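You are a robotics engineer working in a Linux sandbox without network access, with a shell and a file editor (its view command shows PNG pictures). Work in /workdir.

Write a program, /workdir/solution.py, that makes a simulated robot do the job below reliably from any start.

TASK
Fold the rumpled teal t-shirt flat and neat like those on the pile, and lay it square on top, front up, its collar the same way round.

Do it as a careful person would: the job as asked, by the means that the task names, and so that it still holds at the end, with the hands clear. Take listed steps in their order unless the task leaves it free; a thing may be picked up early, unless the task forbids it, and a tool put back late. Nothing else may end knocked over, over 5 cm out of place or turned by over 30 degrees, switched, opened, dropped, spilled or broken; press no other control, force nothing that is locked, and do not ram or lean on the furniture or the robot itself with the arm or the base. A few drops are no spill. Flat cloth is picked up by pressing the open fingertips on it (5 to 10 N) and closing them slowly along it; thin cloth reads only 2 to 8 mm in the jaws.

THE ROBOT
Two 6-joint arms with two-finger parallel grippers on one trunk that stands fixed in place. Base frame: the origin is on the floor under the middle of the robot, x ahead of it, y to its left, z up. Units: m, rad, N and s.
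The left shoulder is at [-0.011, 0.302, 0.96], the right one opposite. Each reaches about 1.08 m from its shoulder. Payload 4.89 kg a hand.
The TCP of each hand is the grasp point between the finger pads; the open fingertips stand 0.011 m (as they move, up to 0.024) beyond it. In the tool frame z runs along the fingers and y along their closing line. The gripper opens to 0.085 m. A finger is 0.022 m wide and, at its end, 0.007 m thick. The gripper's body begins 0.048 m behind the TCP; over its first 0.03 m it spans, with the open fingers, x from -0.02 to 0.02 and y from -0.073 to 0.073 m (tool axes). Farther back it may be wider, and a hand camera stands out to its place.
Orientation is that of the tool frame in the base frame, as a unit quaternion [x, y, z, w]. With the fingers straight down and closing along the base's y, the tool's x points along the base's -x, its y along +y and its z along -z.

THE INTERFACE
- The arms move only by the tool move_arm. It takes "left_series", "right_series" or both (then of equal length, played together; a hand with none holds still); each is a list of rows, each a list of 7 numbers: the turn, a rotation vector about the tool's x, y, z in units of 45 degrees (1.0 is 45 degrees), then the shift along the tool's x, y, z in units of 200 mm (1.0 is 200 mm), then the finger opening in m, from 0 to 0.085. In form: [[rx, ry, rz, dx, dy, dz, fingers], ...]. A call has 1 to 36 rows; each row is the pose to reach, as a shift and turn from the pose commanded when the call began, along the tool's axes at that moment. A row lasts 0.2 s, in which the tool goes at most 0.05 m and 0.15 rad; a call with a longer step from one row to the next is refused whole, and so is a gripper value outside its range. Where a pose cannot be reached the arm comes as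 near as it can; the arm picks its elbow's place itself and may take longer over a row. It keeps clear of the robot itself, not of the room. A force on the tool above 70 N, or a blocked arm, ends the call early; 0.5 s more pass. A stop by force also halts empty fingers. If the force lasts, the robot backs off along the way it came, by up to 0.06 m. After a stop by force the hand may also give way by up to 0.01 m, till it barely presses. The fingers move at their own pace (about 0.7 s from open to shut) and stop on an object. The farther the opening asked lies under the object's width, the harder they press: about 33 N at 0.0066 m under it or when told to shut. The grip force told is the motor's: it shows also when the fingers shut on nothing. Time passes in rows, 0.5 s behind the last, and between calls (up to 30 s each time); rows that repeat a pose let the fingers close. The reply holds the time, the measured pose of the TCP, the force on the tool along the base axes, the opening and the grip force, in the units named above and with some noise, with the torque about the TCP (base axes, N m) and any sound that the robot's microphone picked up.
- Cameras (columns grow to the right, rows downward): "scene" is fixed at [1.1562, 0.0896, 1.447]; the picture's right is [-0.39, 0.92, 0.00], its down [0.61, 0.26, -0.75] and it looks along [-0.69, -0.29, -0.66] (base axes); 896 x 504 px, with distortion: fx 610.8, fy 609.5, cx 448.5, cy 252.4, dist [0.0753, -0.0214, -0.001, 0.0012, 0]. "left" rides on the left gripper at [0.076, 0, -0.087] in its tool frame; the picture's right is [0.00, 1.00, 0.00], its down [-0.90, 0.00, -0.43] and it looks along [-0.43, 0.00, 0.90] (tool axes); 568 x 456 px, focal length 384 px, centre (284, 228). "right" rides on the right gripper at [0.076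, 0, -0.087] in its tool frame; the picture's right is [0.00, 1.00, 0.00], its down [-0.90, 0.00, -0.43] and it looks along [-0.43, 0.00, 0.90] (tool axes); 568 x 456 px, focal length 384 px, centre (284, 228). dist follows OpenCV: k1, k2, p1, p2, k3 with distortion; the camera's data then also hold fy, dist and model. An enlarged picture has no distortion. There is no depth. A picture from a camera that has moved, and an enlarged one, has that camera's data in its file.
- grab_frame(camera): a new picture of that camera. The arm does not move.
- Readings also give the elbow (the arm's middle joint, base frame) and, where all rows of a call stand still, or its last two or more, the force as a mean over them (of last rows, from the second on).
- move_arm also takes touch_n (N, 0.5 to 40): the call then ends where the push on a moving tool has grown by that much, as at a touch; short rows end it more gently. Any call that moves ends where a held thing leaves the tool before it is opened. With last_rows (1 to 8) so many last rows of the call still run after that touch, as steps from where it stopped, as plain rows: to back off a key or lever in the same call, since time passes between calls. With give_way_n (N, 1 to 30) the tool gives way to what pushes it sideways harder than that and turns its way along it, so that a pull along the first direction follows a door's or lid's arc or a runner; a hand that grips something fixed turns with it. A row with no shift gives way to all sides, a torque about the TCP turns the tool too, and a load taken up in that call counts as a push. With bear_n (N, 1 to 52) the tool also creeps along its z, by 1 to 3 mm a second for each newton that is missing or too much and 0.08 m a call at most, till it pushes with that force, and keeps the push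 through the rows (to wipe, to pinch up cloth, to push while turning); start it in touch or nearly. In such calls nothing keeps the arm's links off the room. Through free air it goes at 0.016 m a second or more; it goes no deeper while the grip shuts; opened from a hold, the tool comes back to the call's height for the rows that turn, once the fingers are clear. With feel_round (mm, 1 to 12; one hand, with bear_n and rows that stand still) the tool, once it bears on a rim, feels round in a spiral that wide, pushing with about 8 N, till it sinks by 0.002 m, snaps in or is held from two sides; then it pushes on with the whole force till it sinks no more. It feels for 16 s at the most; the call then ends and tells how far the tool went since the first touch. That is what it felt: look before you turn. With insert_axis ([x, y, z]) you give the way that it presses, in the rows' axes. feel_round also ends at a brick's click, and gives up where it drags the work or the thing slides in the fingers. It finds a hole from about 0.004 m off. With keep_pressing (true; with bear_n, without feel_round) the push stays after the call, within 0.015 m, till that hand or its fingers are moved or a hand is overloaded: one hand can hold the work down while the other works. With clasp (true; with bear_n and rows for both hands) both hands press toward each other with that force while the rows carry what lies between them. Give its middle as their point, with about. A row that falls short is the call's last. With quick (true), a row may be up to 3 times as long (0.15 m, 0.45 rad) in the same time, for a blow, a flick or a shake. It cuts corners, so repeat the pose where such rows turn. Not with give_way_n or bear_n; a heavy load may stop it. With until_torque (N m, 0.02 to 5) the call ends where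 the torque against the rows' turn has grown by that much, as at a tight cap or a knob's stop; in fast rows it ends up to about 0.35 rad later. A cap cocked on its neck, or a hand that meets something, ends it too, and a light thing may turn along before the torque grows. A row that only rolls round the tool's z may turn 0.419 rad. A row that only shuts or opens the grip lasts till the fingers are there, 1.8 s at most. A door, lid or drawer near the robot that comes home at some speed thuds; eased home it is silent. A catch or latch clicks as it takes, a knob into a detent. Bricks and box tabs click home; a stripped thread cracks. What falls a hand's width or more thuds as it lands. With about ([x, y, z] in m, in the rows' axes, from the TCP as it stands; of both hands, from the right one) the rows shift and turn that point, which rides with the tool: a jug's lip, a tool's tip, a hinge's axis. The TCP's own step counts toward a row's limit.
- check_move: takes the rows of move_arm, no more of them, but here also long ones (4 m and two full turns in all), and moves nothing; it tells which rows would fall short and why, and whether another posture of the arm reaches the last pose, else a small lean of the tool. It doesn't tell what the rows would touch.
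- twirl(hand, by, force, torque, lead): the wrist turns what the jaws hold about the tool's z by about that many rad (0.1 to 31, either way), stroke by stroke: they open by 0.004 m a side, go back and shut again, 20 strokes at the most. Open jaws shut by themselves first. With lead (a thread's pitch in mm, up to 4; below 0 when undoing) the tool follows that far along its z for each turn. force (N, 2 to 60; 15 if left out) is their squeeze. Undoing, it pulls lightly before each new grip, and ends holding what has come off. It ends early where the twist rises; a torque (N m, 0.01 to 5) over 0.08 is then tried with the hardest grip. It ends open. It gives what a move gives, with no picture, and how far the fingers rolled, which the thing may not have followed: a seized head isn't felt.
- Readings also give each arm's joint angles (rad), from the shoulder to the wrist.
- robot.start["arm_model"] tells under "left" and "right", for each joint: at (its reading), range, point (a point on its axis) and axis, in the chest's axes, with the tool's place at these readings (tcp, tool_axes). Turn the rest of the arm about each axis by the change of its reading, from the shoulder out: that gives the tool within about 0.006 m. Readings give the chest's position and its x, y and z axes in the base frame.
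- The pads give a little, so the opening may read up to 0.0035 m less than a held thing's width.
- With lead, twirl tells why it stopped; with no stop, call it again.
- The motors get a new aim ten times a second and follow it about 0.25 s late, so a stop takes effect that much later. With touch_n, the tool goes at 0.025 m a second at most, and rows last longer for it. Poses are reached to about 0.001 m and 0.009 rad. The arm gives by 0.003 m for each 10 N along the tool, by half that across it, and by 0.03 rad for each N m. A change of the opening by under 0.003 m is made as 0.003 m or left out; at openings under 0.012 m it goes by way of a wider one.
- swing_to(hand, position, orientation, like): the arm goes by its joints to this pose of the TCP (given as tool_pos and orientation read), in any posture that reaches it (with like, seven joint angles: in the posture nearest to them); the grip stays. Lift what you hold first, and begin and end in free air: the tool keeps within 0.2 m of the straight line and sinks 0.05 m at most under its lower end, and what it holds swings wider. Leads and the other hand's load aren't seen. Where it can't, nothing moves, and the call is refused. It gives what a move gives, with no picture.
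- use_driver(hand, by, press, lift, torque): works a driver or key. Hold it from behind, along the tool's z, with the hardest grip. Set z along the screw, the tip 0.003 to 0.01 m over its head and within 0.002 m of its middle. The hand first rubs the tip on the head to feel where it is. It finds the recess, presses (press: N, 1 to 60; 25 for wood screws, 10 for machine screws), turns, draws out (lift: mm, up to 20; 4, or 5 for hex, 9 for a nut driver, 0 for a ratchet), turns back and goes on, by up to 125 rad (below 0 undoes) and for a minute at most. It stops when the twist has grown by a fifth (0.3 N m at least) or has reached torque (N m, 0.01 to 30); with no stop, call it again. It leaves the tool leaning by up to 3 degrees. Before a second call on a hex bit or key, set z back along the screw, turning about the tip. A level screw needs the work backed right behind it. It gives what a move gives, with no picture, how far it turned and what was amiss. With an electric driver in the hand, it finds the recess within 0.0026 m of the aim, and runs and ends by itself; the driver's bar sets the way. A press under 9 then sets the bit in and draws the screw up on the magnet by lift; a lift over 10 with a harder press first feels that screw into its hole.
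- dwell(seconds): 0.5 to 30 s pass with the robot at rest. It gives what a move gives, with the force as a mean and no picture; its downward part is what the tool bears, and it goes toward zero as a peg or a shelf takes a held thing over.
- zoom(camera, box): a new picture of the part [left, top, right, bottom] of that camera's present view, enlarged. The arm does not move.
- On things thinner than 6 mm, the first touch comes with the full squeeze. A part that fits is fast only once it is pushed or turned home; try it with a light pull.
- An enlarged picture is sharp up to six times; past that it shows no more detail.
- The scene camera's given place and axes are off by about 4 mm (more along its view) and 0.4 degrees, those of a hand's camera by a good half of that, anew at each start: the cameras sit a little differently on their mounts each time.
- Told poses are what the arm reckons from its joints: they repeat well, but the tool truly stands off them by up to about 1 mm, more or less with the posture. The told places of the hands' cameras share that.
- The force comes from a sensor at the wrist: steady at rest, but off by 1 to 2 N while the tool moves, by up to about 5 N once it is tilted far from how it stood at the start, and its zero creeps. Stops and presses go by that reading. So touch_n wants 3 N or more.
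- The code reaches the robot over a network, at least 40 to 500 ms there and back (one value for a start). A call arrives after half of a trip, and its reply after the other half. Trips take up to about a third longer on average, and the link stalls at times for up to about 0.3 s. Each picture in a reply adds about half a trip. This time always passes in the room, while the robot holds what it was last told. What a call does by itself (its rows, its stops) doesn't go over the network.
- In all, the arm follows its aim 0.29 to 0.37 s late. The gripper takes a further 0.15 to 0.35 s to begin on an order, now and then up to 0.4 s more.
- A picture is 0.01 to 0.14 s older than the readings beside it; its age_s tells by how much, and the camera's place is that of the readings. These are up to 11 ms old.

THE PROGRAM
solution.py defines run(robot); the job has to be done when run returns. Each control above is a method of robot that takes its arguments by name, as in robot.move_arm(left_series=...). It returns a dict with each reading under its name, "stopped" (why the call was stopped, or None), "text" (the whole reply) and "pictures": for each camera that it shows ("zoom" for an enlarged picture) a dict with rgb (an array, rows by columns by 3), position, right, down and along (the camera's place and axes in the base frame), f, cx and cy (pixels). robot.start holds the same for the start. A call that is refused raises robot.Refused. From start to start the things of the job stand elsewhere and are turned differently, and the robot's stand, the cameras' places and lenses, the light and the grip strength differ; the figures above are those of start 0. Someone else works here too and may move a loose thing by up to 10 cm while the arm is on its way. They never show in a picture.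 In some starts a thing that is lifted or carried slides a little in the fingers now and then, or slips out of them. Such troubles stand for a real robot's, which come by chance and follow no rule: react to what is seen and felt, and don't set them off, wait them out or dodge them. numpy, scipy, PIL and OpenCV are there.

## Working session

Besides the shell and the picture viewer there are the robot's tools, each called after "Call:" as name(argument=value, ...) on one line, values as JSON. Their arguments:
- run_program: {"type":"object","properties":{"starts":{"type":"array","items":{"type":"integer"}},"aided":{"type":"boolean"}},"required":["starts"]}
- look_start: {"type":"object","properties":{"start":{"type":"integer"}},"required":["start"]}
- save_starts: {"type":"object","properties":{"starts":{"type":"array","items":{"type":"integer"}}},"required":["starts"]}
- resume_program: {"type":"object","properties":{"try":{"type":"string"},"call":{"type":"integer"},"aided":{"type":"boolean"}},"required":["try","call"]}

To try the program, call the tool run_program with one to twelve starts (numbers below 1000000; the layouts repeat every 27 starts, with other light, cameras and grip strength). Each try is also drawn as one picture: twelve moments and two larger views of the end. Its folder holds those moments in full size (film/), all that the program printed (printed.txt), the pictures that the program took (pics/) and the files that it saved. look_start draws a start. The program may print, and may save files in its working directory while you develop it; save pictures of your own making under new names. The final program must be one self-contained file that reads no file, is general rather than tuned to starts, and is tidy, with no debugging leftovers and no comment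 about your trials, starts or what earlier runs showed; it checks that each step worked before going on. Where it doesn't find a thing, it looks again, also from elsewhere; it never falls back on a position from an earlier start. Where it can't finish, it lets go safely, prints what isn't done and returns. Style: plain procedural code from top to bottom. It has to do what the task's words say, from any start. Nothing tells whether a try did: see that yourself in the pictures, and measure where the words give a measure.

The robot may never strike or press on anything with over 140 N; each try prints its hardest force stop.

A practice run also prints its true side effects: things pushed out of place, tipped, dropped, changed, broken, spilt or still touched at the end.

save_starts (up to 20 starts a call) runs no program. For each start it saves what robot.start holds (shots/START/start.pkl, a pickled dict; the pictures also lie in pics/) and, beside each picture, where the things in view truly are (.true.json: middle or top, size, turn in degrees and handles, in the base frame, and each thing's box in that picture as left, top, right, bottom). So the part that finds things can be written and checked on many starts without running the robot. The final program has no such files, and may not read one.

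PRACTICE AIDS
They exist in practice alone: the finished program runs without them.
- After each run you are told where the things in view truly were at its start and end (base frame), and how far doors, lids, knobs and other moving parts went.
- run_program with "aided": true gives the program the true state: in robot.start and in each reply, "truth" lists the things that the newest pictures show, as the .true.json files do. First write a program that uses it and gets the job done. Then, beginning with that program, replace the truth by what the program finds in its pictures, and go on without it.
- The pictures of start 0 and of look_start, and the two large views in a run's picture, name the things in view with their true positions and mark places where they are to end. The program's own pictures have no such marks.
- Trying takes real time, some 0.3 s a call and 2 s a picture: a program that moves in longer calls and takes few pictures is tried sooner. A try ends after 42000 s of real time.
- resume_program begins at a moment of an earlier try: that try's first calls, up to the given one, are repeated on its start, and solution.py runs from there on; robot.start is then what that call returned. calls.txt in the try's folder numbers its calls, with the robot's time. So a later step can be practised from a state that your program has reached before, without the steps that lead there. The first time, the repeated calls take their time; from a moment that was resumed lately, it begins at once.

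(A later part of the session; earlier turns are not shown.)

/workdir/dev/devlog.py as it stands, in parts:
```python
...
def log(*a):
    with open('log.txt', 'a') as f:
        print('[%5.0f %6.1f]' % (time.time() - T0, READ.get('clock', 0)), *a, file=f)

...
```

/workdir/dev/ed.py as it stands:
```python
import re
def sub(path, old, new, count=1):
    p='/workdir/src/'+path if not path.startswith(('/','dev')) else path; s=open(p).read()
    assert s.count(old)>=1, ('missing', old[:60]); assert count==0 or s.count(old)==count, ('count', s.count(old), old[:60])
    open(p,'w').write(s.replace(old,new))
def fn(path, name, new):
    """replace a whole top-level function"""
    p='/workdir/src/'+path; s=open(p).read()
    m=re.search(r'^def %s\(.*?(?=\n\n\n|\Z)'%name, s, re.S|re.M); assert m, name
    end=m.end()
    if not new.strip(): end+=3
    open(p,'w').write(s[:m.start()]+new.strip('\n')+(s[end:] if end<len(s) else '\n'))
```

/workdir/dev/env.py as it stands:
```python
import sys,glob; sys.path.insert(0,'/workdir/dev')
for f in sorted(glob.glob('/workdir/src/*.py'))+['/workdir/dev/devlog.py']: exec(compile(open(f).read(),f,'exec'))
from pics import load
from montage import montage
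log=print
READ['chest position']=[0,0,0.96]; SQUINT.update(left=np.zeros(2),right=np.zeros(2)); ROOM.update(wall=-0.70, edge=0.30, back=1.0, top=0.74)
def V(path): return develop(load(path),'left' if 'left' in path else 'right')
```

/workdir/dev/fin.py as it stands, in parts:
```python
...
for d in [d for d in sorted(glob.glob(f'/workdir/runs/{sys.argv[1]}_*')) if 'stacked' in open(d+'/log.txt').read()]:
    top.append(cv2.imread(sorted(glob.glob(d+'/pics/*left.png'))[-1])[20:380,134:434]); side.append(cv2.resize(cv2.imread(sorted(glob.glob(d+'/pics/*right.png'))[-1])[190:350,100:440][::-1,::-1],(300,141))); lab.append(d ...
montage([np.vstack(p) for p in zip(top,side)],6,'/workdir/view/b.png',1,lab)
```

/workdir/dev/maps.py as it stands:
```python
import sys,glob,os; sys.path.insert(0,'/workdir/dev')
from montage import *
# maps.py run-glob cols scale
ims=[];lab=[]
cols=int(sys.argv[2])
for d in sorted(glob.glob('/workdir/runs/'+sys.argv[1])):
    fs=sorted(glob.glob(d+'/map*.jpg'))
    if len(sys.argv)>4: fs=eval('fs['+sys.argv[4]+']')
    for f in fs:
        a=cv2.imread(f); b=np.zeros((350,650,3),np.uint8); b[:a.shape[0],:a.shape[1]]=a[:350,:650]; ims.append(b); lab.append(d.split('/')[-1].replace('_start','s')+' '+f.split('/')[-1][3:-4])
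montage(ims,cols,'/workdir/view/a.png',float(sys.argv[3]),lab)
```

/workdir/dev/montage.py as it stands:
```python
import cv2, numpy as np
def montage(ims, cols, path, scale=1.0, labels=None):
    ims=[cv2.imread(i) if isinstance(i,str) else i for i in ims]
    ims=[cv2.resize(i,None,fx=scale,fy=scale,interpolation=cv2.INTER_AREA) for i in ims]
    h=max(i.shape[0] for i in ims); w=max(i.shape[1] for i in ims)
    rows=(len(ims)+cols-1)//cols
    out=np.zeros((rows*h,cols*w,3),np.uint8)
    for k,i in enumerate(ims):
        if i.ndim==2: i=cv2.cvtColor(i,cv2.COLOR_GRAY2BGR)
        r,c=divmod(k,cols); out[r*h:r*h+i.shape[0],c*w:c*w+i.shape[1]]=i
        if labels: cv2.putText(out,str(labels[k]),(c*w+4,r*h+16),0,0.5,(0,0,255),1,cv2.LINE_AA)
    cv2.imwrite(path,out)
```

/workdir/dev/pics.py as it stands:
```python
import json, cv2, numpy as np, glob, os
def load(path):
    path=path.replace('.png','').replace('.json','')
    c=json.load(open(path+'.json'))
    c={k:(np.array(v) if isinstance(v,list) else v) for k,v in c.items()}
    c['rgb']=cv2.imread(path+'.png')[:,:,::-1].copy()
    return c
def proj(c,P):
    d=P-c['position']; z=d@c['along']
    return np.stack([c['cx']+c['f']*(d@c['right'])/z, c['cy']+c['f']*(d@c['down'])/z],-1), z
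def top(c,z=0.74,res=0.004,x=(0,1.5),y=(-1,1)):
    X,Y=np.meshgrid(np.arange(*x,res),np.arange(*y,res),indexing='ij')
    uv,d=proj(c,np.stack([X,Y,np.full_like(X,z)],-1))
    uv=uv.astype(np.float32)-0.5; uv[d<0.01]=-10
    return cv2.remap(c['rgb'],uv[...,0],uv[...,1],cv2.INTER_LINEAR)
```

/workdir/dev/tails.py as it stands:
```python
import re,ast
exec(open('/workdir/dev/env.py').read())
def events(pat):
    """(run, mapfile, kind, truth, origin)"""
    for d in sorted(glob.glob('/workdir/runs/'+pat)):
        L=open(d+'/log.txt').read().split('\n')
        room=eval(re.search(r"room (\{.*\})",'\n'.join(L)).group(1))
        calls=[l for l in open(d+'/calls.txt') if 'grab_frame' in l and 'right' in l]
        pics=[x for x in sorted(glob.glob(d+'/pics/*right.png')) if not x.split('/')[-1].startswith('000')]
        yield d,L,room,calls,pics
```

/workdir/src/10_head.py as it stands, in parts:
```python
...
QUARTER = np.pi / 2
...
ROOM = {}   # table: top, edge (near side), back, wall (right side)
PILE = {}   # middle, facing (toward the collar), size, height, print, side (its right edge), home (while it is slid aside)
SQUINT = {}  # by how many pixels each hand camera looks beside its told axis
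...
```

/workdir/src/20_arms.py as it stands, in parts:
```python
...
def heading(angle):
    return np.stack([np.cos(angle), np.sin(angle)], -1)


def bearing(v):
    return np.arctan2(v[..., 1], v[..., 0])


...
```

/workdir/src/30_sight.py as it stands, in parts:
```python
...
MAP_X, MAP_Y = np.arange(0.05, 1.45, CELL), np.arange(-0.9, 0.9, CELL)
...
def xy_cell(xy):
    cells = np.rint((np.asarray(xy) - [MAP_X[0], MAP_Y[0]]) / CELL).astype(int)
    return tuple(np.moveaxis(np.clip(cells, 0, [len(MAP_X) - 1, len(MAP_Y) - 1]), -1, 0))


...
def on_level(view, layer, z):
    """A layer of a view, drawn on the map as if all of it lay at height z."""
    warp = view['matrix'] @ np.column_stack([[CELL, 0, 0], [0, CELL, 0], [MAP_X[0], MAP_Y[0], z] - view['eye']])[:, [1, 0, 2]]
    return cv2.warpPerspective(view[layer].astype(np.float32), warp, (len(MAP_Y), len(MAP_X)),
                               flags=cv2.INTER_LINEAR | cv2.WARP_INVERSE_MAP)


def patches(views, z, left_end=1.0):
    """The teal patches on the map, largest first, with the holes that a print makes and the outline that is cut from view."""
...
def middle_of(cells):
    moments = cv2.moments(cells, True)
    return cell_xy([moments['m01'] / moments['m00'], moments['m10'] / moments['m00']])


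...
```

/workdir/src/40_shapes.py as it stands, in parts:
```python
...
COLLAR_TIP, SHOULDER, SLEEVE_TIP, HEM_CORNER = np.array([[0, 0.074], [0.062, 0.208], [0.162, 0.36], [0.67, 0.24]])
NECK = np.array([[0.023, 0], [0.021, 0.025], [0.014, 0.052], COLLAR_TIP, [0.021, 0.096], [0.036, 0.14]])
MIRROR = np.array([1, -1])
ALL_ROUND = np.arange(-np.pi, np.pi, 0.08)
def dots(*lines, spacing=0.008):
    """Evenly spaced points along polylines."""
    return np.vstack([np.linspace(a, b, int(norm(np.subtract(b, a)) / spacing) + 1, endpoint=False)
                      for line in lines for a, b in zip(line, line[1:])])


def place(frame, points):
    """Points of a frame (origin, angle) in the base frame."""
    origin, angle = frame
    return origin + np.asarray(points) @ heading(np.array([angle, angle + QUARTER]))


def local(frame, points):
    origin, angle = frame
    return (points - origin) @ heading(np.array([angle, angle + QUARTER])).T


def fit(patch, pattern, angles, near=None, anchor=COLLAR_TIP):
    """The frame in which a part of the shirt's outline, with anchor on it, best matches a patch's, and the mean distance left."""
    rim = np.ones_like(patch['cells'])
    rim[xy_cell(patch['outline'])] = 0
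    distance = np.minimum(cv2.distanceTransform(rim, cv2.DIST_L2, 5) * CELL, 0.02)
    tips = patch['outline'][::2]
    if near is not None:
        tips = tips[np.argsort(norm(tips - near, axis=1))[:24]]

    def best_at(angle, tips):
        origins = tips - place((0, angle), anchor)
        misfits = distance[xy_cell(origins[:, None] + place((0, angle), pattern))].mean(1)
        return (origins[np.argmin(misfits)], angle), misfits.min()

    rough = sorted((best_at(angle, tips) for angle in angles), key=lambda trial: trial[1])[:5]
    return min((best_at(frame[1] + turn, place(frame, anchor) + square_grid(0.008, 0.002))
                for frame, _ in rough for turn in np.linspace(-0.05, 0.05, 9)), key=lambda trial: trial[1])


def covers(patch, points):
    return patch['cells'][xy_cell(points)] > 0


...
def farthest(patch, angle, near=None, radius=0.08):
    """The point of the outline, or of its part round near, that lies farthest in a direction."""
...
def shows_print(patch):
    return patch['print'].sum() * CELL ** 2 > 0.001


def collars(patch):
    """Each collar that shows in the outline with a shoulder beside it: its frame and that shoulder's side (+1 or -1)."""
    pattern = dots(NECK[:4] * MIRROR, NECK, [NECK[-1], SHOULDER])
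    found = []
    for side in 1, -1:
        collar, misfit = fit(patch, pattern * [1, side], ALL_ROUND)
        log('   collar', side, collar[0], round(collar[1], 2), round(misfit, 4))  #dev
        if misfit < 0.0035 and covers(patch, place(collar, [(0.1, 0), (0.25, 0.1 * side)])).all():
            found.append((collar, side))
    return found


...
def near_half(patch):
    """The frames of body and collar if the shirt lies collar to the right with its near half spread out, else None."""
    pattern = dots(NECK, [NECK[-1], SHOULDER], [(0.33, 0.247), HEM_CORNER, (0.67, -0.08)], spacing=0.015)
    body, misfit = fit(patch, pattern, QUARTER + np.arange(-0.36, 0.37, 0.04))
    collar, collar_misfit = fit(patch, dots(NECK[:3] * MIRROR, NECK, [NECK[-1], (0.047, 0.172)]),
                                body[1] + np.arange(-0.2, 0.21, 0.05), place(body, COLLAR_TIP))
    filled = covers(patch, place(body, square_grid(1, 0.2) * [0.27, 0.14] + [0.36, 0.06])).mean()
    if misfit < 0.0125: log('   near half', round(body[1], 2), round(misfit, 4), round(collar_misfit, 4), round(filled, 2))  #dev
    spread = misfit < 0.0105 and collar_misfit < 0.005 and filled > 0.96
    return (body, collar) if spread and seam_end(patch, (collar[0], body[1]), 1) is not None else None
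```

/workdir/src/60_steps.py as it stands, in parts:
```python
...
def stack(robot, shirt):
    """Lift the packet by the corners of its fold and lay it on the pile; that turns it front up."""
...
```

```bash
cd /workdir && python3 dev/maps.py '039_start61' 3 0.9 '0:9' ; grep -vE "move|truth" runs/039_start61/log.txt | head -70
```

```text
[    0    0.0] variant 1 1799028337.9597976
[    9    8.9] squint {'left': array([-2.078,  1.121]), 'right': array([0.16 , 0.959])} pile top 0.7702298997130451
[   25   26.5] room {'top': 0.74, 'wall': -0.594, 'back': 0.896, 'edge': 0.196} 0.037
[   27   29.0] pile [0.411 0.487] 0.016 [0.358 0.281]
[   27   29.0] === stage 0 True
[   30   31.4] look 0.039 cut 0.0 2 print 0
[   30   31.4]    collar 1 [ 0.309 -0.307] 0.18 0.0056
[   30   31.4]    collar -1 [ 0.378 -0.386] 1.46 0.0074
[   32   34.1] pinch [ 0.294 -0.221 -1.909 -1.717] [ 0.287 -0.33   1.456  0.88 ] 0.0
[  280   49.5]    span 0.71 0.6
[  365   56.0] === stage 0 False
[  387   58.7] look 0.223 cut 0.0 2 print 0
[  387   58.7]    collar 1 [ 0.503 -0.444] 1.03 0.0035
[  387   58.7]    collar -1 [ 0.5   -0.441] 1.11 0.0056
[  388   58.7]    collar 1 [ 0.503 -0.444] 1.03 0.0035
[  388   58.7]    collar -1 [ 0.5   -0.441] 1.11 0.0056
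[  388   58.7]    hem 1.71 0.0058
[  389   61.6] pinch [ 0.372 -0.29   1.571  1.475] 0.0
[  624   80.0] pinch [ 0.498 -0.027 -1.571 -1.571] 0.0
[  926   99.9] pinch [0.537 0.061 1.571 1.571] 0.0
[ 1226  117.3]    span 0.71 0.5
[ 1348  124.0] === stage 0 False
[ 1365  127.4] look 0.191 cut 0.0 2 print 0
[ 1365  127.4]    near half 1.94 0.0084 0.0086 0.85
[ 1365  127.4]    collar 1 [ 0.499 -0.235] -2.71 0.0041
[ 1365  127.4]    collar -1 [ 0.544 -0.395] -3.01 0.0027
[ 1365  127.4]    collar 1 [ 0.499 -0.235] -2.71 0.0041
[ 1365  127.4]    collar -1 [ 0.544 -0.395] -3.01 0.0027
[ 1365  127.4]    hem 2.02 0.0031
[ 1366  130.1] pinch [ 0.396  0.027 -1.571 -1.571] 0.0
[ 1598  146.9] pinch [0.509 0.058 1.571 1.571] 0.0
[ 1991  165.8]    span 0.71 1.2999999999999998
[ 2083  172.7] === stage 0 False
[ 2097  175.3] look 0.177 cut 0.0 2 print 0
[ 2097  175.3]    near half 1.81 0.0124 0.0079 0.78
[ 2097  175.3]    collar 1 [ 0.513 -0.244] -2.79 0.0053
[ 2097  175.3]    collar -1 [ 0.547 -0.389] -3.02 0.0028
[ 2097  175.3]    collar 1 [ 0.513 -0.244] -2.79 0.0053
[ 2097  175.3]    collar -1 [ 0.547 -0.389] -3.02 0.0028
[ 2097  175.3]    hem 1.93 0.0129
[ 2100  179.1] pinch [ 0.538 -0.422  1.571  1.571] 0.0
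[ 2356  198.1] pinch [ 0.555 -0.026 -1.571 -1.571] 0.0
[ 2660  221.7] pinch [0.477 0.139 1.571 1.571] 0.0
[ 2812  235.6]    span 0.69 3.65
[ 2882  242.4] === stage 0 False
[ 2886  245.0] look 0.188 cut 0.0 2 print 0
[ 2886  245.0]    collar 1 [ 0.538 -0.197] -1.91 0.0054
[ 2886  245.0]    collar -1 [ 0.714 -0.305] -2.37 0.0045
[ 2886  245.0]    collar 1 [ 0.538 -0.197] -1.91 0.0054
[ 2886  245.0]    collar -1 [ 0.714 -0.305] -2.37 0.0045
[ 2886  245.0]    hem 1.26 0.0102
[ 2888  247.9] pinch [ 0.389 -0.17   1.571  1.571] 0.0
[ 3042  266.8] pinch [ 0.487 -0.044 -1.571 -1.571] 0.0
[ 3369  289.2] pinch [0.527 0.192 1.571 1.571] 0.0
[ 3515  303.3]    span 0.69 5.699999999999999
[ 3593  310.3] === stage 0 False
[ 3611  312.8] look 0.139 cut 0.0 2 print 0
[ 3611  312.8]    near half 1.38 0.0119 0.0077 0.51
[ 3611  312.8]    collar 1 [0.653 0.149] 2.99 0.004
[ 3611  312.8]    collar -1 [ 0.539 -0.084] 2.35 0.0047
[ 3612  312.8]    collar 1 [0.653 0.149] 2.99 0.004
[ 3612  312.8]    collar -1 [ 0.539 -0.084] 2.35 0.0047
[ 3612  312.8]    hem 1.67 0.0117
[ 3613  316.5] pinch [ 0.477 -0.164  1.571  1.571] 0.0
[ 3803  339.3] pinch [ 0.512  0.012 -1.571 -1.571] 0.0
[ 4070  363.0] pinch [0.549 0.101 1.571 1.571] 0.0
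[ 4218  378.0]    span 0.71 2.55
[ 4272  384.6] === stage 0 False
[ 4280  387.2] look 0.209 cut 0.0 2 print 0
[ 4280  387.2]    collar 1 [ 0.44  -0.019] -2.75 0.0073
```

View /workdir/view/a.png

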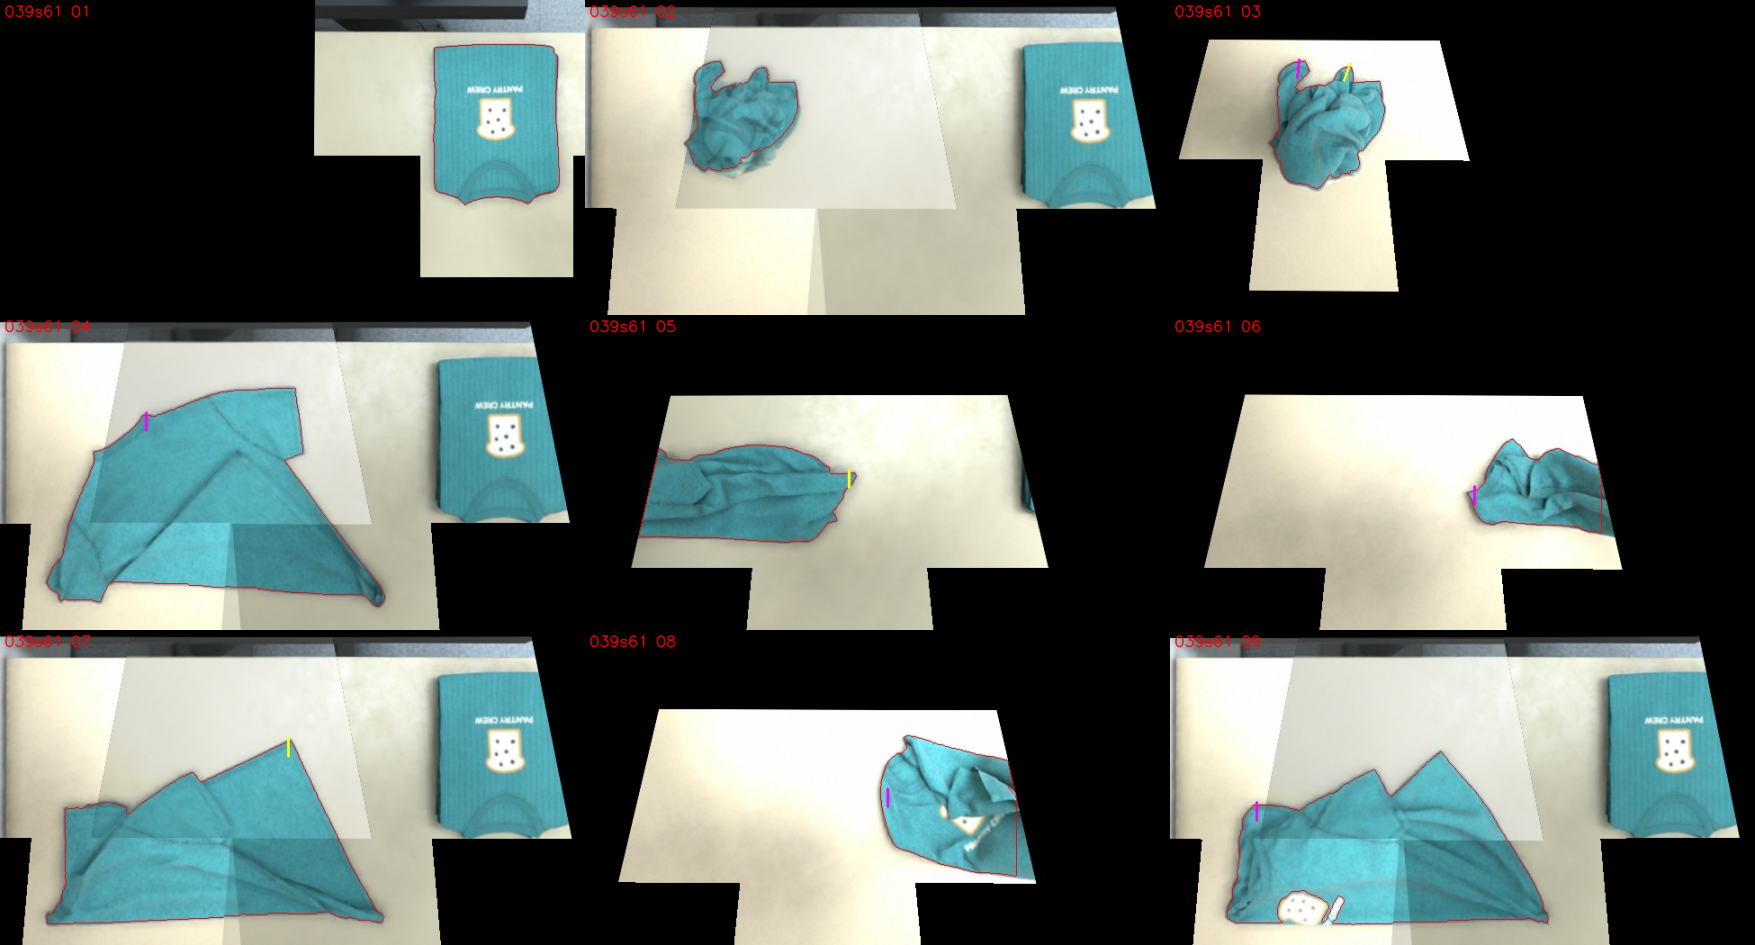

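```bash
cd /workdir && ls runs/039_start61/pics | head -40; cat > dev/looks.py <<'EOF'
# rebuild look_at_shirt patches from saved pics: pairs of consecutive left/right pics
exec(open('/workdir/dev/env.py').read())
import re, json
def looks(run):
    ck=sorted(glob.glob(f'/workdir/runs/{run}/ck_*.pkl'))
    if not ck: return
    st,notes,R,P,S,G=pickle.load(open(ck[0],'rb'))
    ROOM.update(R); PILE.update(P); SQUINT.update(S)
    fs=sorted(glob.glob(f'/workdir/runs/{run}/pics/*.png'))
    for a,b in zip(fs,fs[1:]):
        if a.endswith('left.png') and b.endswith('right.png'):
            ja,jb=(json.load(open(f[:-4]+'.json')) for f in (a,b))
            pa,pb=np.array(ja['position']),np.array(jb['position'])
            if abs(pa[2]-ROOM['top']-0.68)<0.012 and abs(pa[1]-pb[1]-0.436)<0.03:
                views=[V(a),V(b)]
                f=[p for p in patches(views,ROOM['top']+0.004,PILE['side']-0.005) if p['area']>0.02]
                if f: yield a,views,f[0]
def draw(views,patch):
    z=ROOM['top']+0.004
    w=[on_level(v,'clear',z) for v in views]
    a=(sum(on_level(v,'rgb',z)*k[...,None] for v,k in zip(views,w))/(sum(w)[...,None]+1e-6)).astype(np.uint8)[...,::-1].copy()
    a[xy_cell(patch['outline'])]=(0,0,255)
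    return a
def crop(a):
    r0,c0=xy_cell([ROOM['edge']-0.06,ROOM['wall']-0.02]); return a[r0:r0+350,c0:c0+500]
def mark(a,pts,col=(0,255,255),r=1):
    for p in np.atleast_2d(pts): cv2.circle(a,tuple(int(c) for c in xy_cell(p))[::-1],r,col,-1)
EOF
cat > /tmp/t.py <<'EOF'
exec(open('/workdir/dev/looks.py').read())
for k,(f,views,p) in enumerate(looks('039_start61')):
    if k==1:
        a=draw(views,p)
        pattern = dots(NECK[:4] * MIRROR, NECK, [NECK[-1], SHOULDER])
        for side,col in (1,(0,255,255)),(-1,(255,0,255)):
            c,m=fit(p,pattern*[1,side],np.arange(0.3,0.9,0.08)); print(c,m); mark(a,place(c,pattern*[1,side]),col)
        cv2.imwrite('view/a.png',cv2.resize(crop(a),None,fx=2.5,fy=2.5)); break
EOF
python3 /tmp/t.py
```

```text
000_left.json
000_left.png
000_right.json
000_right.png
000_scene.json
000_scene.png
002_left.json
002_left.png
003_right.json
003_right.png
006_left.json
006_left.png
007_right.json
007_right.png
009_left.json
009_left.png
010_right.json
010_right.png
013_left.json
013_left.png
014_right.json
014_right.png
025_left.json
025_left.png
027_left.json
027_left.png
028_right.json
028_right.png
031_right.json
031_right.png
046_left.json
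046_left.png
047_right.json
047_right.png
059_left.json
059_left.png
070_right.json
070_right.png
086_left.json
086_left.png
(array([ 0.396, -0.364]), 0.6325000000000001) 0.0027085273
(array([ 0.335, -0.23 ]), 0.3125) 0.0051693465
```

View /workdir/view/a.png

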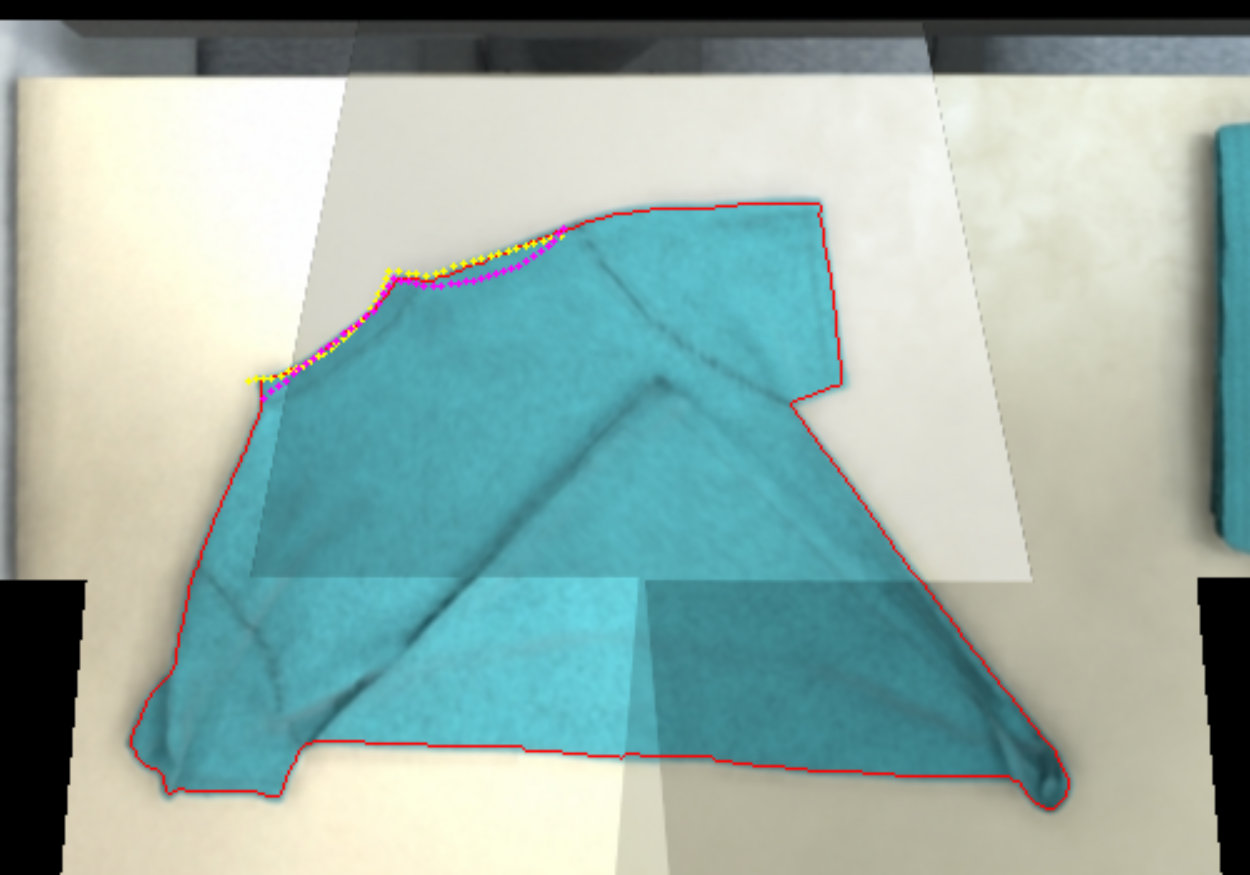

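```bash
cd /workdir && cat > dev/mkset.py <<'EOF'
exec(open('/workdir/dev/looks.py').read())
import ast, multiprocessing as mp
def truths(run):
    L=[l for l in open(f'/workdir/runs/{run}/log.txt') if 'truth right' in l]
    fs=[f for f in sorted(glob.glob(f'/workdir/runs/{run}/pics/*right.png')) if '000_' not in f]
    if len(L)!=len(fs): return {}
    out={}
    for f,l in zip(fs,L):
        m=re.search(r'truth right (\[\[.*\]\]) (\[.*?\]) (\S+) (\S+)',l)
        out[int(f.split('/')[-1].split('_')[0])]=(np.array(ast.literal_eval(m[1])),np.array(ast.literal_eval(m[2])))
    return out
def one(run):
    try:
        T=truths(run); out=[]
        for f,views,p in looks(run):
            n=int(f.split('/')[-1].split('_')[0])
            out.append(dict(run=run,n=n,room=dict(ROOM),outline=p['outline'],area=p['area'],prn=np.argwhere(p['print']),truth=T.get(n+1),jpg=cv2.imencode('.jpg',draw(views,p))[1]))
        return out
    except Exception as e:
        print(run,e); return []
runs=sorted(r.split('/')[-1] for pat in sys.argv[2:] for r in glob.glob('/workdir/runs/'+pat) if os.path.isdir(r))
with mp.Pool(6) as P: S=sum(P.map(one,runs),[])
pickle.dump(S,open(sys.argv[1],'wb')); print(len(S),sum(s['truth'] is not None for s in S))
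EOF
nproc; time python3 dev/mkset.py /tmp/set.pkl '03[3-9]_*'
```

```text
2
404 390
real	0m19.246s
user	0m32.243s
sys	0m3.260s
```

```bash
cd /workdir && cp /tmp/set.pkl dev/set.pkl && cat > dev/set.py <<'EOF'
exec(open('/workdir/dev/looks.py').read())
log=lambda *a:None
SET=pickle.load(open('/workdir/dev/set.pkl','rb'))
def patch(s):
    ROOM.update(s['room'])
    c=np.stack(xy_cell(s['outline']),-1)[:,None,::-1].astype(np.int32)
    cells=cv2.drawContours(np.zeros((len(MAP_X),len(MAP_Y)),np.uint8),[np.ascontiguousarray(c)],0,1,-1)
    pr=np.zeros_like(cells); pr[tuple(s['prn'].T)]=1
    return dict(cells=cells,outline=s['outline'],area=s['area'],middle=middle_of(cells),print=pr,cut=0)
def pic(s): ROOM.update(s['room']); return cv2.imdecode(s['jpg'],1)
def sheet(ims,cols,scale=0.7,out='view/a.png'):
    ims=[cv2.resize(i,None,fx=scale,fy=scale,interpolation=cv2.INTER_AREA) for i in ims]
    h=max(i.shape[0] for i in ims); w=max(i.shape[1] for i in ims)
    A=np.zeros((h*-(-len(ims)//cols),w*cols,3),np.uint8)
    for k,i in enumerate(ims): A[k//cols*h:k//cols*h+i.shape[0],k%cols*w:k%cols*w+i.shape[1]]=i
    cv2.imwrite('/workdir/'+out,A)
def label(a,t): a=a.copy(); cv2.putText(a,t,(5,20),0,0.6,(0,0,255),2); return a
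EOF
cat > /tmp/t.py <<'EOF'
exec(open('/workdir/dev/set.py').read())
pattern = dots(NECK[:4] * MIRROR, NECK, [NECK[-1], SHOULDER])
seen=set(); t0=time.time()
for s in SET:
    if s['truth'] is None or s['area']<0.1: continue
    if s['run'] in seen: continue
    seen.add(s['run']); p=patch(s); row=[]
    for anchor,angles in (COLLAR_TIP,ALL_ROUND),(NECK[0],ALL_ROUND),(NECK[0],np.arange(0.2,1.0,0.04)):
        c,m=fit(p,pattern,angles,anchor=anchor)
        row+=[round(c[1],2),round(m*1e3,1),round(norm(c[0]-s['truth'][1][:2]),3),'|']
    corner = farthest(p, c[1] + np.pi / 4, place(c, HEM_CORNER), 0.16); off=local(c,corner)
    print(s['run'],s['n'],round(s['room']['edge'],2),round(s['area'],3),*row,round(norm(off-COLLAR_TIP),3),off)
print(time.time()-t0)
EOF
python3 /tmp/t.py
```

```text
034_start0 47 0.59 0.216 0.78 1.3 0.018 | 0.77 1.3 0.019 | 0.77 1.3 0.02 | 0.699 [0.685 0.212]
034_start10 50 0.49 0.231 0.71 1.5 0.015 | 0.7 1.3 0.016 | 0.7 1.2 0.016 | 0.697 [0.675 0.245]
034_start2 46 0.45 0.23 0.74 1.1 0.015 | 0.75 1.2 0.015 | 0.73 1.1 0.016 | 0.701 [0.681 0.238]
034_start4 45 0.4 0.234 0.71 0.9 0.012 | 0.73 0.9 0.012 | 0.72 0.9 0.013 | 0.696 [0.674 0.245]
034_start7 46 0.2 0.222 0.74 1.6 0.02 | 0.74 1.7 0.021 | 0.75 1.7 0.019 | 0.687 [0.658 0.273]
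034_start9 68 0.3 0.254 1.57 1.1 0.017 | 1.57 1.2 0.016 | 0.21 5.9 0.146 | 0.374 [0.106 0.432]
035_start0 47 0.59 0.219 0.79 1.3 0.018 | 0.79 1.2 0.019 | 0.79 1.3 0.019 | 0.698 [0.683 0.218]
035_start10 51 0.49 0.227 0.7 1.3 0.016 | 0.71 1.5 0.016 | 0.71 1.3 0.015 | 0.695 [0.675 0.237]
035_start2 46 0.45 0.234 0.71 1.5 0.015 | 0.7 1.3 0.017 | 0.71 1.4 0.017 | 0.699 [0.675 0.255]
035_start4 45 0.4 0.227 0.69 1.1 0.014 | 0.69 1.1 0.014 | 0.68 1.1 0.014 | 0.688 [0.665 0.251]
035_start7 46 0.2 0.219 0.72 1.9 0.018 | 0.72 2.0 0.018 | 0.72 2.0 0.018 | 0.697 [0.657 0.307]
035_start9 50 0.3 0.218 0.71 1.6 0.021 | 0.71 1.6 0.021 | 0.72 1.6 0.022 | 0.704 [0.675 0.273]
036_start1 67 0.6 0.233 0.78 1.3 0.016 | 0.77 1.2 0.017 | 0.77 1.2 0.017 | 0.695 [0.682 0.211]
036_start12 47 0.2 0.225 0.64 1.7 0.02 | 0.63 1.8 0.02 | 0.64 1.7 0.02 | 0.695 [0.66  0.289]
036_start13 46 0.34 0.228 0.74 1.6 0.016 | 0.75 1.6 0.015 | 0.73 1.5 0.017 | 0.694 [0.68  0.215]
036_start14 65 0.39 0.213 0.96 0.9 0.017 | 0.96 0.9 0.017 | 0.97 0.9 0.016 | 0.67 [0.648 0.244]
036_start18 64 0.6 0.226 0.82 1.0 0.015 | 0.82 1.0 0.015 | 0.82 1.0 0.015 | 0.676 [0.664 0.202]
036_start19 75 0.25 0.274 1.55 1.2 0.019 | 1.55 1.4 0.02 | 0.19 6.3 0.188 | 0.29 [0.089 0.35 ]
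036_start21 45 0.59 0.214 0.74 1.1 0.017 | 0.74 1.1 0.017 | 0.73 1.2 0.017 | 0.697 [0.685 0.201]
036_start22 65 0.6 0.232 0.74 1.3 0.02 | 0.74 1.4 0.019 | 0.75 1.4 0.019 | 0.662 [0.652 0.184]
036_start24 65 0.2 0.236 0.14 5.9 0.178 | -2.77 4.7 0.165 | 0.19 6.9 0.233 | 0.124 [0.047 0.189]
036_start3 50 0.3 0.225 0.74 1.2 0.015 | 0.74 1.3 0.014 | 0.73 1.3 0.016 | 0.698 [0.682 0.224]
036_start6 46 0.55 0.222 0.79 1.3 0.017 | 0.79 1.2 0.018 | 0.78 1.3 0.017 | 0.698 [0.686 0.2  ]
036_start7 54 0.2 0.219 0.75 2.1 0.022 | 0.74 2.0 0.018 | 0.75 2.1 0.022 | 0.695 [0.661 0.288]
037_start1 51 0.6 0.231 0.73 1.7 0.019 | 0.74 1.7 0.017 | 0.73 1.7 0.016 | 0.702 [0.681 0.243]
037_start12 51 0.2 0.218 0.77 1.7 0.018 | 0.77 1.7 0.018 | 0.77 1.7 0.018 | 0.698 [0.68  0.232]
037_start14 46 0.39 0.224 0.74 1.3 0.016 | 0.75 1.3 0.015 | 0.75 1.5 0.016 | 0.689 [0.676 0.209]
037_start19 45 0.25 0.226 0.7 1.7 0.021 | 0.7 1.6 0.019 | 0.69 1.5 0.019 | 0.7 [0.671 0.273]
037_start24 45 0.2 0.224 0.65 1.7 0.017 | 0.67 1.7 0.017 | 0.67 1.7 0.017 | 0.683 [0.66  0.252]
037_start7 47 0.19 0.217 0.75 1.7 0.018 | 0.75 1.6 0.018 | 0.75 1.7 0.02 | 0.688 [0.659 0.272]
038_start11 45 0.4 0.223 0.77 1.4 0.015 | 0.75 1.3 0.017 | 0.75 1.3 0.017 | 0.697 [0.685 0.202]
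038_start12 46 0.2 0.227 0.67 1.4 0.018 | 0.67 1.3 0.018 | 0.67 1.3 0.018 | 0.695 [0.668 0.266]
038_start15 46 0.29 0.226 0.75 1.5 0.019 | 0.75 1.5 0.02 | 0.75 1.5 0.02 | 0.694 [0.677 0.226]
038_start16 46 0.34 0.229 0.75 1.4 0.018 | 0.75 1.4 0.019 | 0.76 1.4 0.02 | 0.7 [0.686 0.21 ]
038_start17 45 0.39 0.22 0.77 1.2 0.017 | 0.77 1.2 0.017 | 0.76 1.1 0.017 | 0.697 [0.684 0.205]
038_start19 46 0.25 0.229 0.71 1.9 0.019 | 0.72 1.8 0.021 | 0.72 1.9 0.021 | 0.7 [0.674 0.263]
038_start20 46 0.35 0.231 0.74 1.5 0.018 | 0.74 1.3 0.018 | 0.73 1.4 0.018 | 0.702 [0.685 0.225]
038_start24 53 0.2 0.222 0.66 1.8 0.018 | 0.67 1.8 0.018 | 0.67 1.7 0.018 | 0.682 [0.657 0.258]
038_start25 46 0.29 0.214 0.77 1.4 0.017 | 0.77 1.6 0.017 | 0.77 1.4 0.017 | 0.697 [0.688 0.181]
038_start26 46 0.3 0.226 0.7 1.4 0.015 | 0.7 1.4 0.014 | 0.71 1.3 0.013 | 0.692 [0.667 0.256]
038_start5 46 0.6 0.223 0.71 1.8 0.015 | 0.7 1.7 0.019 | 0.71 1.8 0.019 | 0.701 [0.68  0.242]
038_start7 46 0.2 0.212 0.72 1.7 0.017 | 0.72 1.7 0.017 | 0.73 1.6 0.015 | 0.676 [0.645 0.275]
039_start31 51 0.4 0.218 0.75 1.5 0.019 | 0.75 1.4 0.019 | 0.76 1.5 0.019 | 0.688 [0.673 0.213]
039_start34 47 0.2 0.228 0.59 2.6 0.017 | 0.61 2.1 0.021 | 0.6 2.0 0.019 | 0.681 [0.653 0.268]
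039_start35 46 0.59 0.232 0.74 1.0 0.017 | 0.72 1.0 0.018 | 0.73 1.0 0.016 | 0.7 [0.684 0.226]
039_start36 46 0.29 0.232 0.75 1.5 0.017 | 0.75 1.4 0.016 | 0.73 1.5 0.017 | 0.7 [0.683 0.225]
039_start37 62 0.5 0.275 1.57 1.7 0.017 | 1.58 1.6 0.016 | 0.21 5.5 0.197 | 0.442 [0.147 0.491]
039_start39 48 0.19 0.22 0.77 1.8 0.02 | 0.75 1.9 0.021 | 0.77 1.8 0.021 | 0.7 [0.684 0.222]
039_start45 47 0.6 0.234 0.74 1.4 0.021 | 0.74 1.4 0.018 | 0.75 1.4 0.019 | 0.701 [0.685 0.223]
039_start49 45 0.59 0.23 0.71 1.7 0.02 | 0.71 1.7 0.02 | 0.71 1.8 0.019 | 0.706 [0.684 0.246]
039_start50 50 0.6 0.222 0.79 1.5 0.017 | 0.79 1.4 0.017 | 0.79 1.5 0.017 | 0.69 [0.677 0.211]
039_start51 46 0.2 0.212 0.67 1.7 0.017 | 0.7 1.7 0.018 | 0.7 1.6 0.018 | 0.668 [0.641 0.263]
039_start56 47 0.44 0.236 0.74 1.6 0.018 | 0.72 1.6 0.018 | 0.72 1.6 0.02 | 0.703 [0.689 0.218]
039_start61 46 0.2 0.223 1.03 3.5 0.143 | 0.63 2.7 0.02 | 0.34 2.6 0.348 | 0.425 [0.173 0.462]
8.71880030632019
```

```bash
cd /workdir && cat > /tmp/e.py <<'EOF'
exec(open('dev/ed.py').read())
sub('40_shapes.py','''def fit(patch, pattern, angles, near=None, anchor=COLLAR_TIP):''','''def fit(patch, pattern, angles, near=None, anchor=NECK[0]):''',1)
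sub('40_shapes.py','''    tips = patch['outline'][::2]
    if near''','''    inner = pattern[::4] + 0.03 * heading(bearing((0.33, 0) - pattern[::4]))
    tips = patch['outline'][::2]
    if near''',1)
sub('40_shapes.py','''place((0, angle), pattern))].mean(1)
''','''place((0, angle), pattern))].mean(1)
        misfits += 0.01 * (1 - covers(patch, origins[:, None] + place((0, angle), inner)).mean(1))
''',1)
sub('40_shapes.py',"key=lambda trial: trial[1])[:5]","key=lambda trial: trial[1])[:8]",1)
sub('40_shapes.py',"np.arange(-0.2, 0.21, 0.05), place(body, COLLAR_TIP))","np.arange(-0.2, 0.21, 0.05), place(body, NECK[0]))",1)
EOF
python3 /tmp/e.py
cat > /tmp/t.py <<'EOF'
exec(open('/workdir/dev/set.py').read())
pattern = dots(NECK[:4] * MIRROR, NECK, [NECK[-1], SHOULDER])
t0=time.time(); R=[]
for k,s in enumerate(SET):
    if s['truth'] is None or s['area']<0.1: continue
    p=patch(s)
    for side in 1,-1:
        c,m=fit(p,pattern*[1,side],ALL_ROUND)
        R.append((k,side,m,norm(c[0]-s['truth'][1][:2]),covers(p, place(c, [(0.1, 0), (0.25, 0.1 * side)])).all()))
R=np.array(R); print(time.time()-t0,len(R))
for lo in np.arange(0,0.006,0.0005):
    q=R[(R[:,2]>=lo)&(R[:,2]<lo+0.0005)&(R[:,4]>0)]; print(round(lo,4),'true',(q[:,3]<0.04).sum(),'false',(q[:,3]>=0.04).sum())
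pickle.dump(R,open('/tmp/R.pkl','wb'))
EOF
python3 /tmp/t.py
```

```text
49.12841558456421 552
0.0 true 0 false 0
0.0005 true 21 false 0
0.001 true 120 false 0
0.0015 true 122 false 0
0.002 true 50 false 0
0.0025 true 7 false 3
0.003 true 2 false 8
0.0035 true 1 false 34
0.004 true 2 false 42
0.0045 true 0 false 24
0.005 true 4 false 14
0.0055 true 6 false 30
```

```bash
cd /workdir && sed -i 's/if misfit < 0.0035 and covers/if misfit < 0.0032 and covers/' src/40_shapes.py && cat > /tmp/t.py <<'EOF'
exec(open('/workdir/dev/set.py').read())
pattern = dots(NECK, [NECK[-1], SHOULDER], [(0.33, 0.247), HEM_CORNER, (0.67, -0.08)], spacing=0.015)
ims=[]
for k,s in enumerate(SET):
    if s['area']<0.2 or s['run']<'036': continue
    p=patch(s)
    if not shows_print(p): continue
    body, misfit = fit(p, pattern, QUARTER + np.arange(-0.36, 0.37, 0.04))
    if misfit>0.012: continue
    f=near_half(p)
    T=s['truth']
    print(s['run'],s['n'],round(s['room']['edge'],2),round(s['area'],3),round(body[1],2),round(misfit*1e3,1),f is not None, None if T is None else local(body,T[0][:2,:2]).ravel())
    if s['room']['edge']<0.22: a=pic(s); mark(a,place(body,pattern)); ims.append(label(crop(a),f"{s['run']} {s['n']} {misfit*1e3:.1f}"))
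sheet(ims,4,0.9)
EOF
python3 /tmp/t.py
```

```text
036_start1 78 0.6 0.284 1.57 2.6 True [ 0.687 -0.177  0.673  0.239]
036_start12 58 0.2 0.271 1.52 3.3 True [ 0.702 -0.159  0.671  0.23 ]
036_start13 57 0.34 0.29 1.53 1.4 True [ 0.687 -0.171  0.674  0.235]
036_start14 76 0.39 0.296 1.61 3.1 True [ 0.678 -0.2    0.675  0.241]
036_start18 75 0.6 0.292 1.58 3.6 True [ 0.665 -0.164  0.67   0.244]
036_start19 75 0.25 0.274 1.42 2.3 True [ 0.697 -0.084  0.671  0.241]
036_start21 56 0.59 0.276 1.48 2.5 True [ 0.7   -0.157  0.671  0.228]
036_start22 76 0.6 0.249 1.3 10.6 False [0.691 0.005 0.641 0.171]
036_start3 61 0.3 0.286 1.57 1.5 True [ 0.671 -0.193  0.671  0.221]
036_start6 57 0.55 0.284 1.45 2.1 True [ 0.7   -0.117  0.67   0.239]
036_start7 72 0.2 0.271 1.54 2.9 True None
036_start7 240 0.2 0.261 1.69 10.5 False [ 0.663 -0.163  0.674  0.167]
036_start7 257 0.2 0.265 1.74 7.1 False [ 0.671 -0.15   0.672  0.144]
037_start1 61 0.6 0.271 1.52 3.4 True [ 0.7   -0.157  0.668  0.225]
037_start12 61 0.2 0.284 1.56 1.5 True [ 0.691 -0.186  0.67   0.231]
037_start12 249 0.2 0.265 1.42 6.4 True [ 0.72  -0.132  0.664  0.244]
037_start14 57 0.39 0.283 1.54 2.3 True [ 0.686 -0.154  0.673  0.233]
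037_start19 56 0.25 0.279 1.54 3.0 True [ 0.694 -0.161  0.672  0.227]
037_start24 56 0.2 0.278 1.52 3.2 True [ 0.686 -0.155  0.67   0.237]
037_start24 241 0.2 0.269 1.53 6.5 True [ 0.681 -0.169  0.671  0.204]
037_start7 64 0.19 0.277 1.5 3.6 True [ 0.699 -0.165  0.67   0.227]
037_start7 279 0.19 0.274 1.92 9.7 False [ 0.613 -0.175  0.635  0.199]
038_start11 56 0.4 0.286 1.52 1.2 True [ 0.683 -0.179  0.67   0.233]
038_start12 57 0.2 0.272 1.48 3.7 True [ 0.715 -0.171  0.671  0.23 ]
038_start15 57 0.29 0.28 1.5 3.4 True [ 0.689 -0.163  0.672  0.228]
038_start16 57 0.34 0.283 1.52 1.4 True [ 0.691 -0.163  0.675  0.238]
038_start17 56 0.39 0.291 1.53 1.6 True [ 0.682 -0.182  0.672  0.231]
038_start19 57 0.25 0.282 1.54 1.7 True [ 0.701 -0.171  0.673  0.237]
038_start20 57 0.35 0.283 1.54 1.5 True [ 0.694 -0.171  0.672  0.235]
038_start24 64 0.2 0.285 1.52 3.7 True [ 0.691 -0.183  0.674  0.234]
038_start25 57 0.29 0.28 1.52 2.9 True [ 0.693 -0.159  0.672  0.236]
038_start26 57 0.3 0.288 1.53 1.9 True [ 0.694 -0.166  0.672  0.241]
038_start5 57 0.6 0.272 1.54 5.1 True [ 0.684 -0.161  0.667  0.224]
038_start7 57 0.2 0.272 1.48 7.9 False [ 0.7   -0.173  0.631  0.149]
038_start7 80 0.2 0.244 1.85 8.0 False [ 0.646 -0.091  0.668  0.096]
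039_start31 62 0.4 0.279 1.49 2.7 True [ 0.703 -0.173  0.672  0.235]
039_start34 58 0.2 0.281 1.45 5.9 True [ 0.683 -0.153  0.669  0.211]
039_start34 247 0.2 0.287 1.65 3.6 True [ 0.675 -0.216  0.664  0.216]
039_start35 57 0.59 0.281 1.54 2.4 True [ 0.686 -0.166  0.673  0.226]
039_start36 57 0.29 0.281 1.53 1.7 True [ 0.692 -0.175  0.673  0.233]
039_start37 62 0.5 0.275 1.48 3.2 True [ 0.703 -0.132  0.671  0.231]
039_start39 59 0.19 0.29 1.53 1.9 True [ 0.683 -0.178  0.671  0.236]
039_start45 58 0.6 0.277 1.53 3.2 True [ 0.687 -0.151  0.676  0.221]
039_start49 56 0.59 0.276 1.53 3.2 True [ 0.692 -0.175  0.673  0.224]
039_start50 61 0.6 0.281 1.51 2.2 True [ 0.697 -0.157  0.671  0.226]
039_start51 207 0.2 0.286 1.64 1.8 True [ 0.664 -0.202  0.68   0.219]
039_start56 58 0.44 0.286 1.49 2.5 True [ 0.695 -0.164  0.671  0.234]
```

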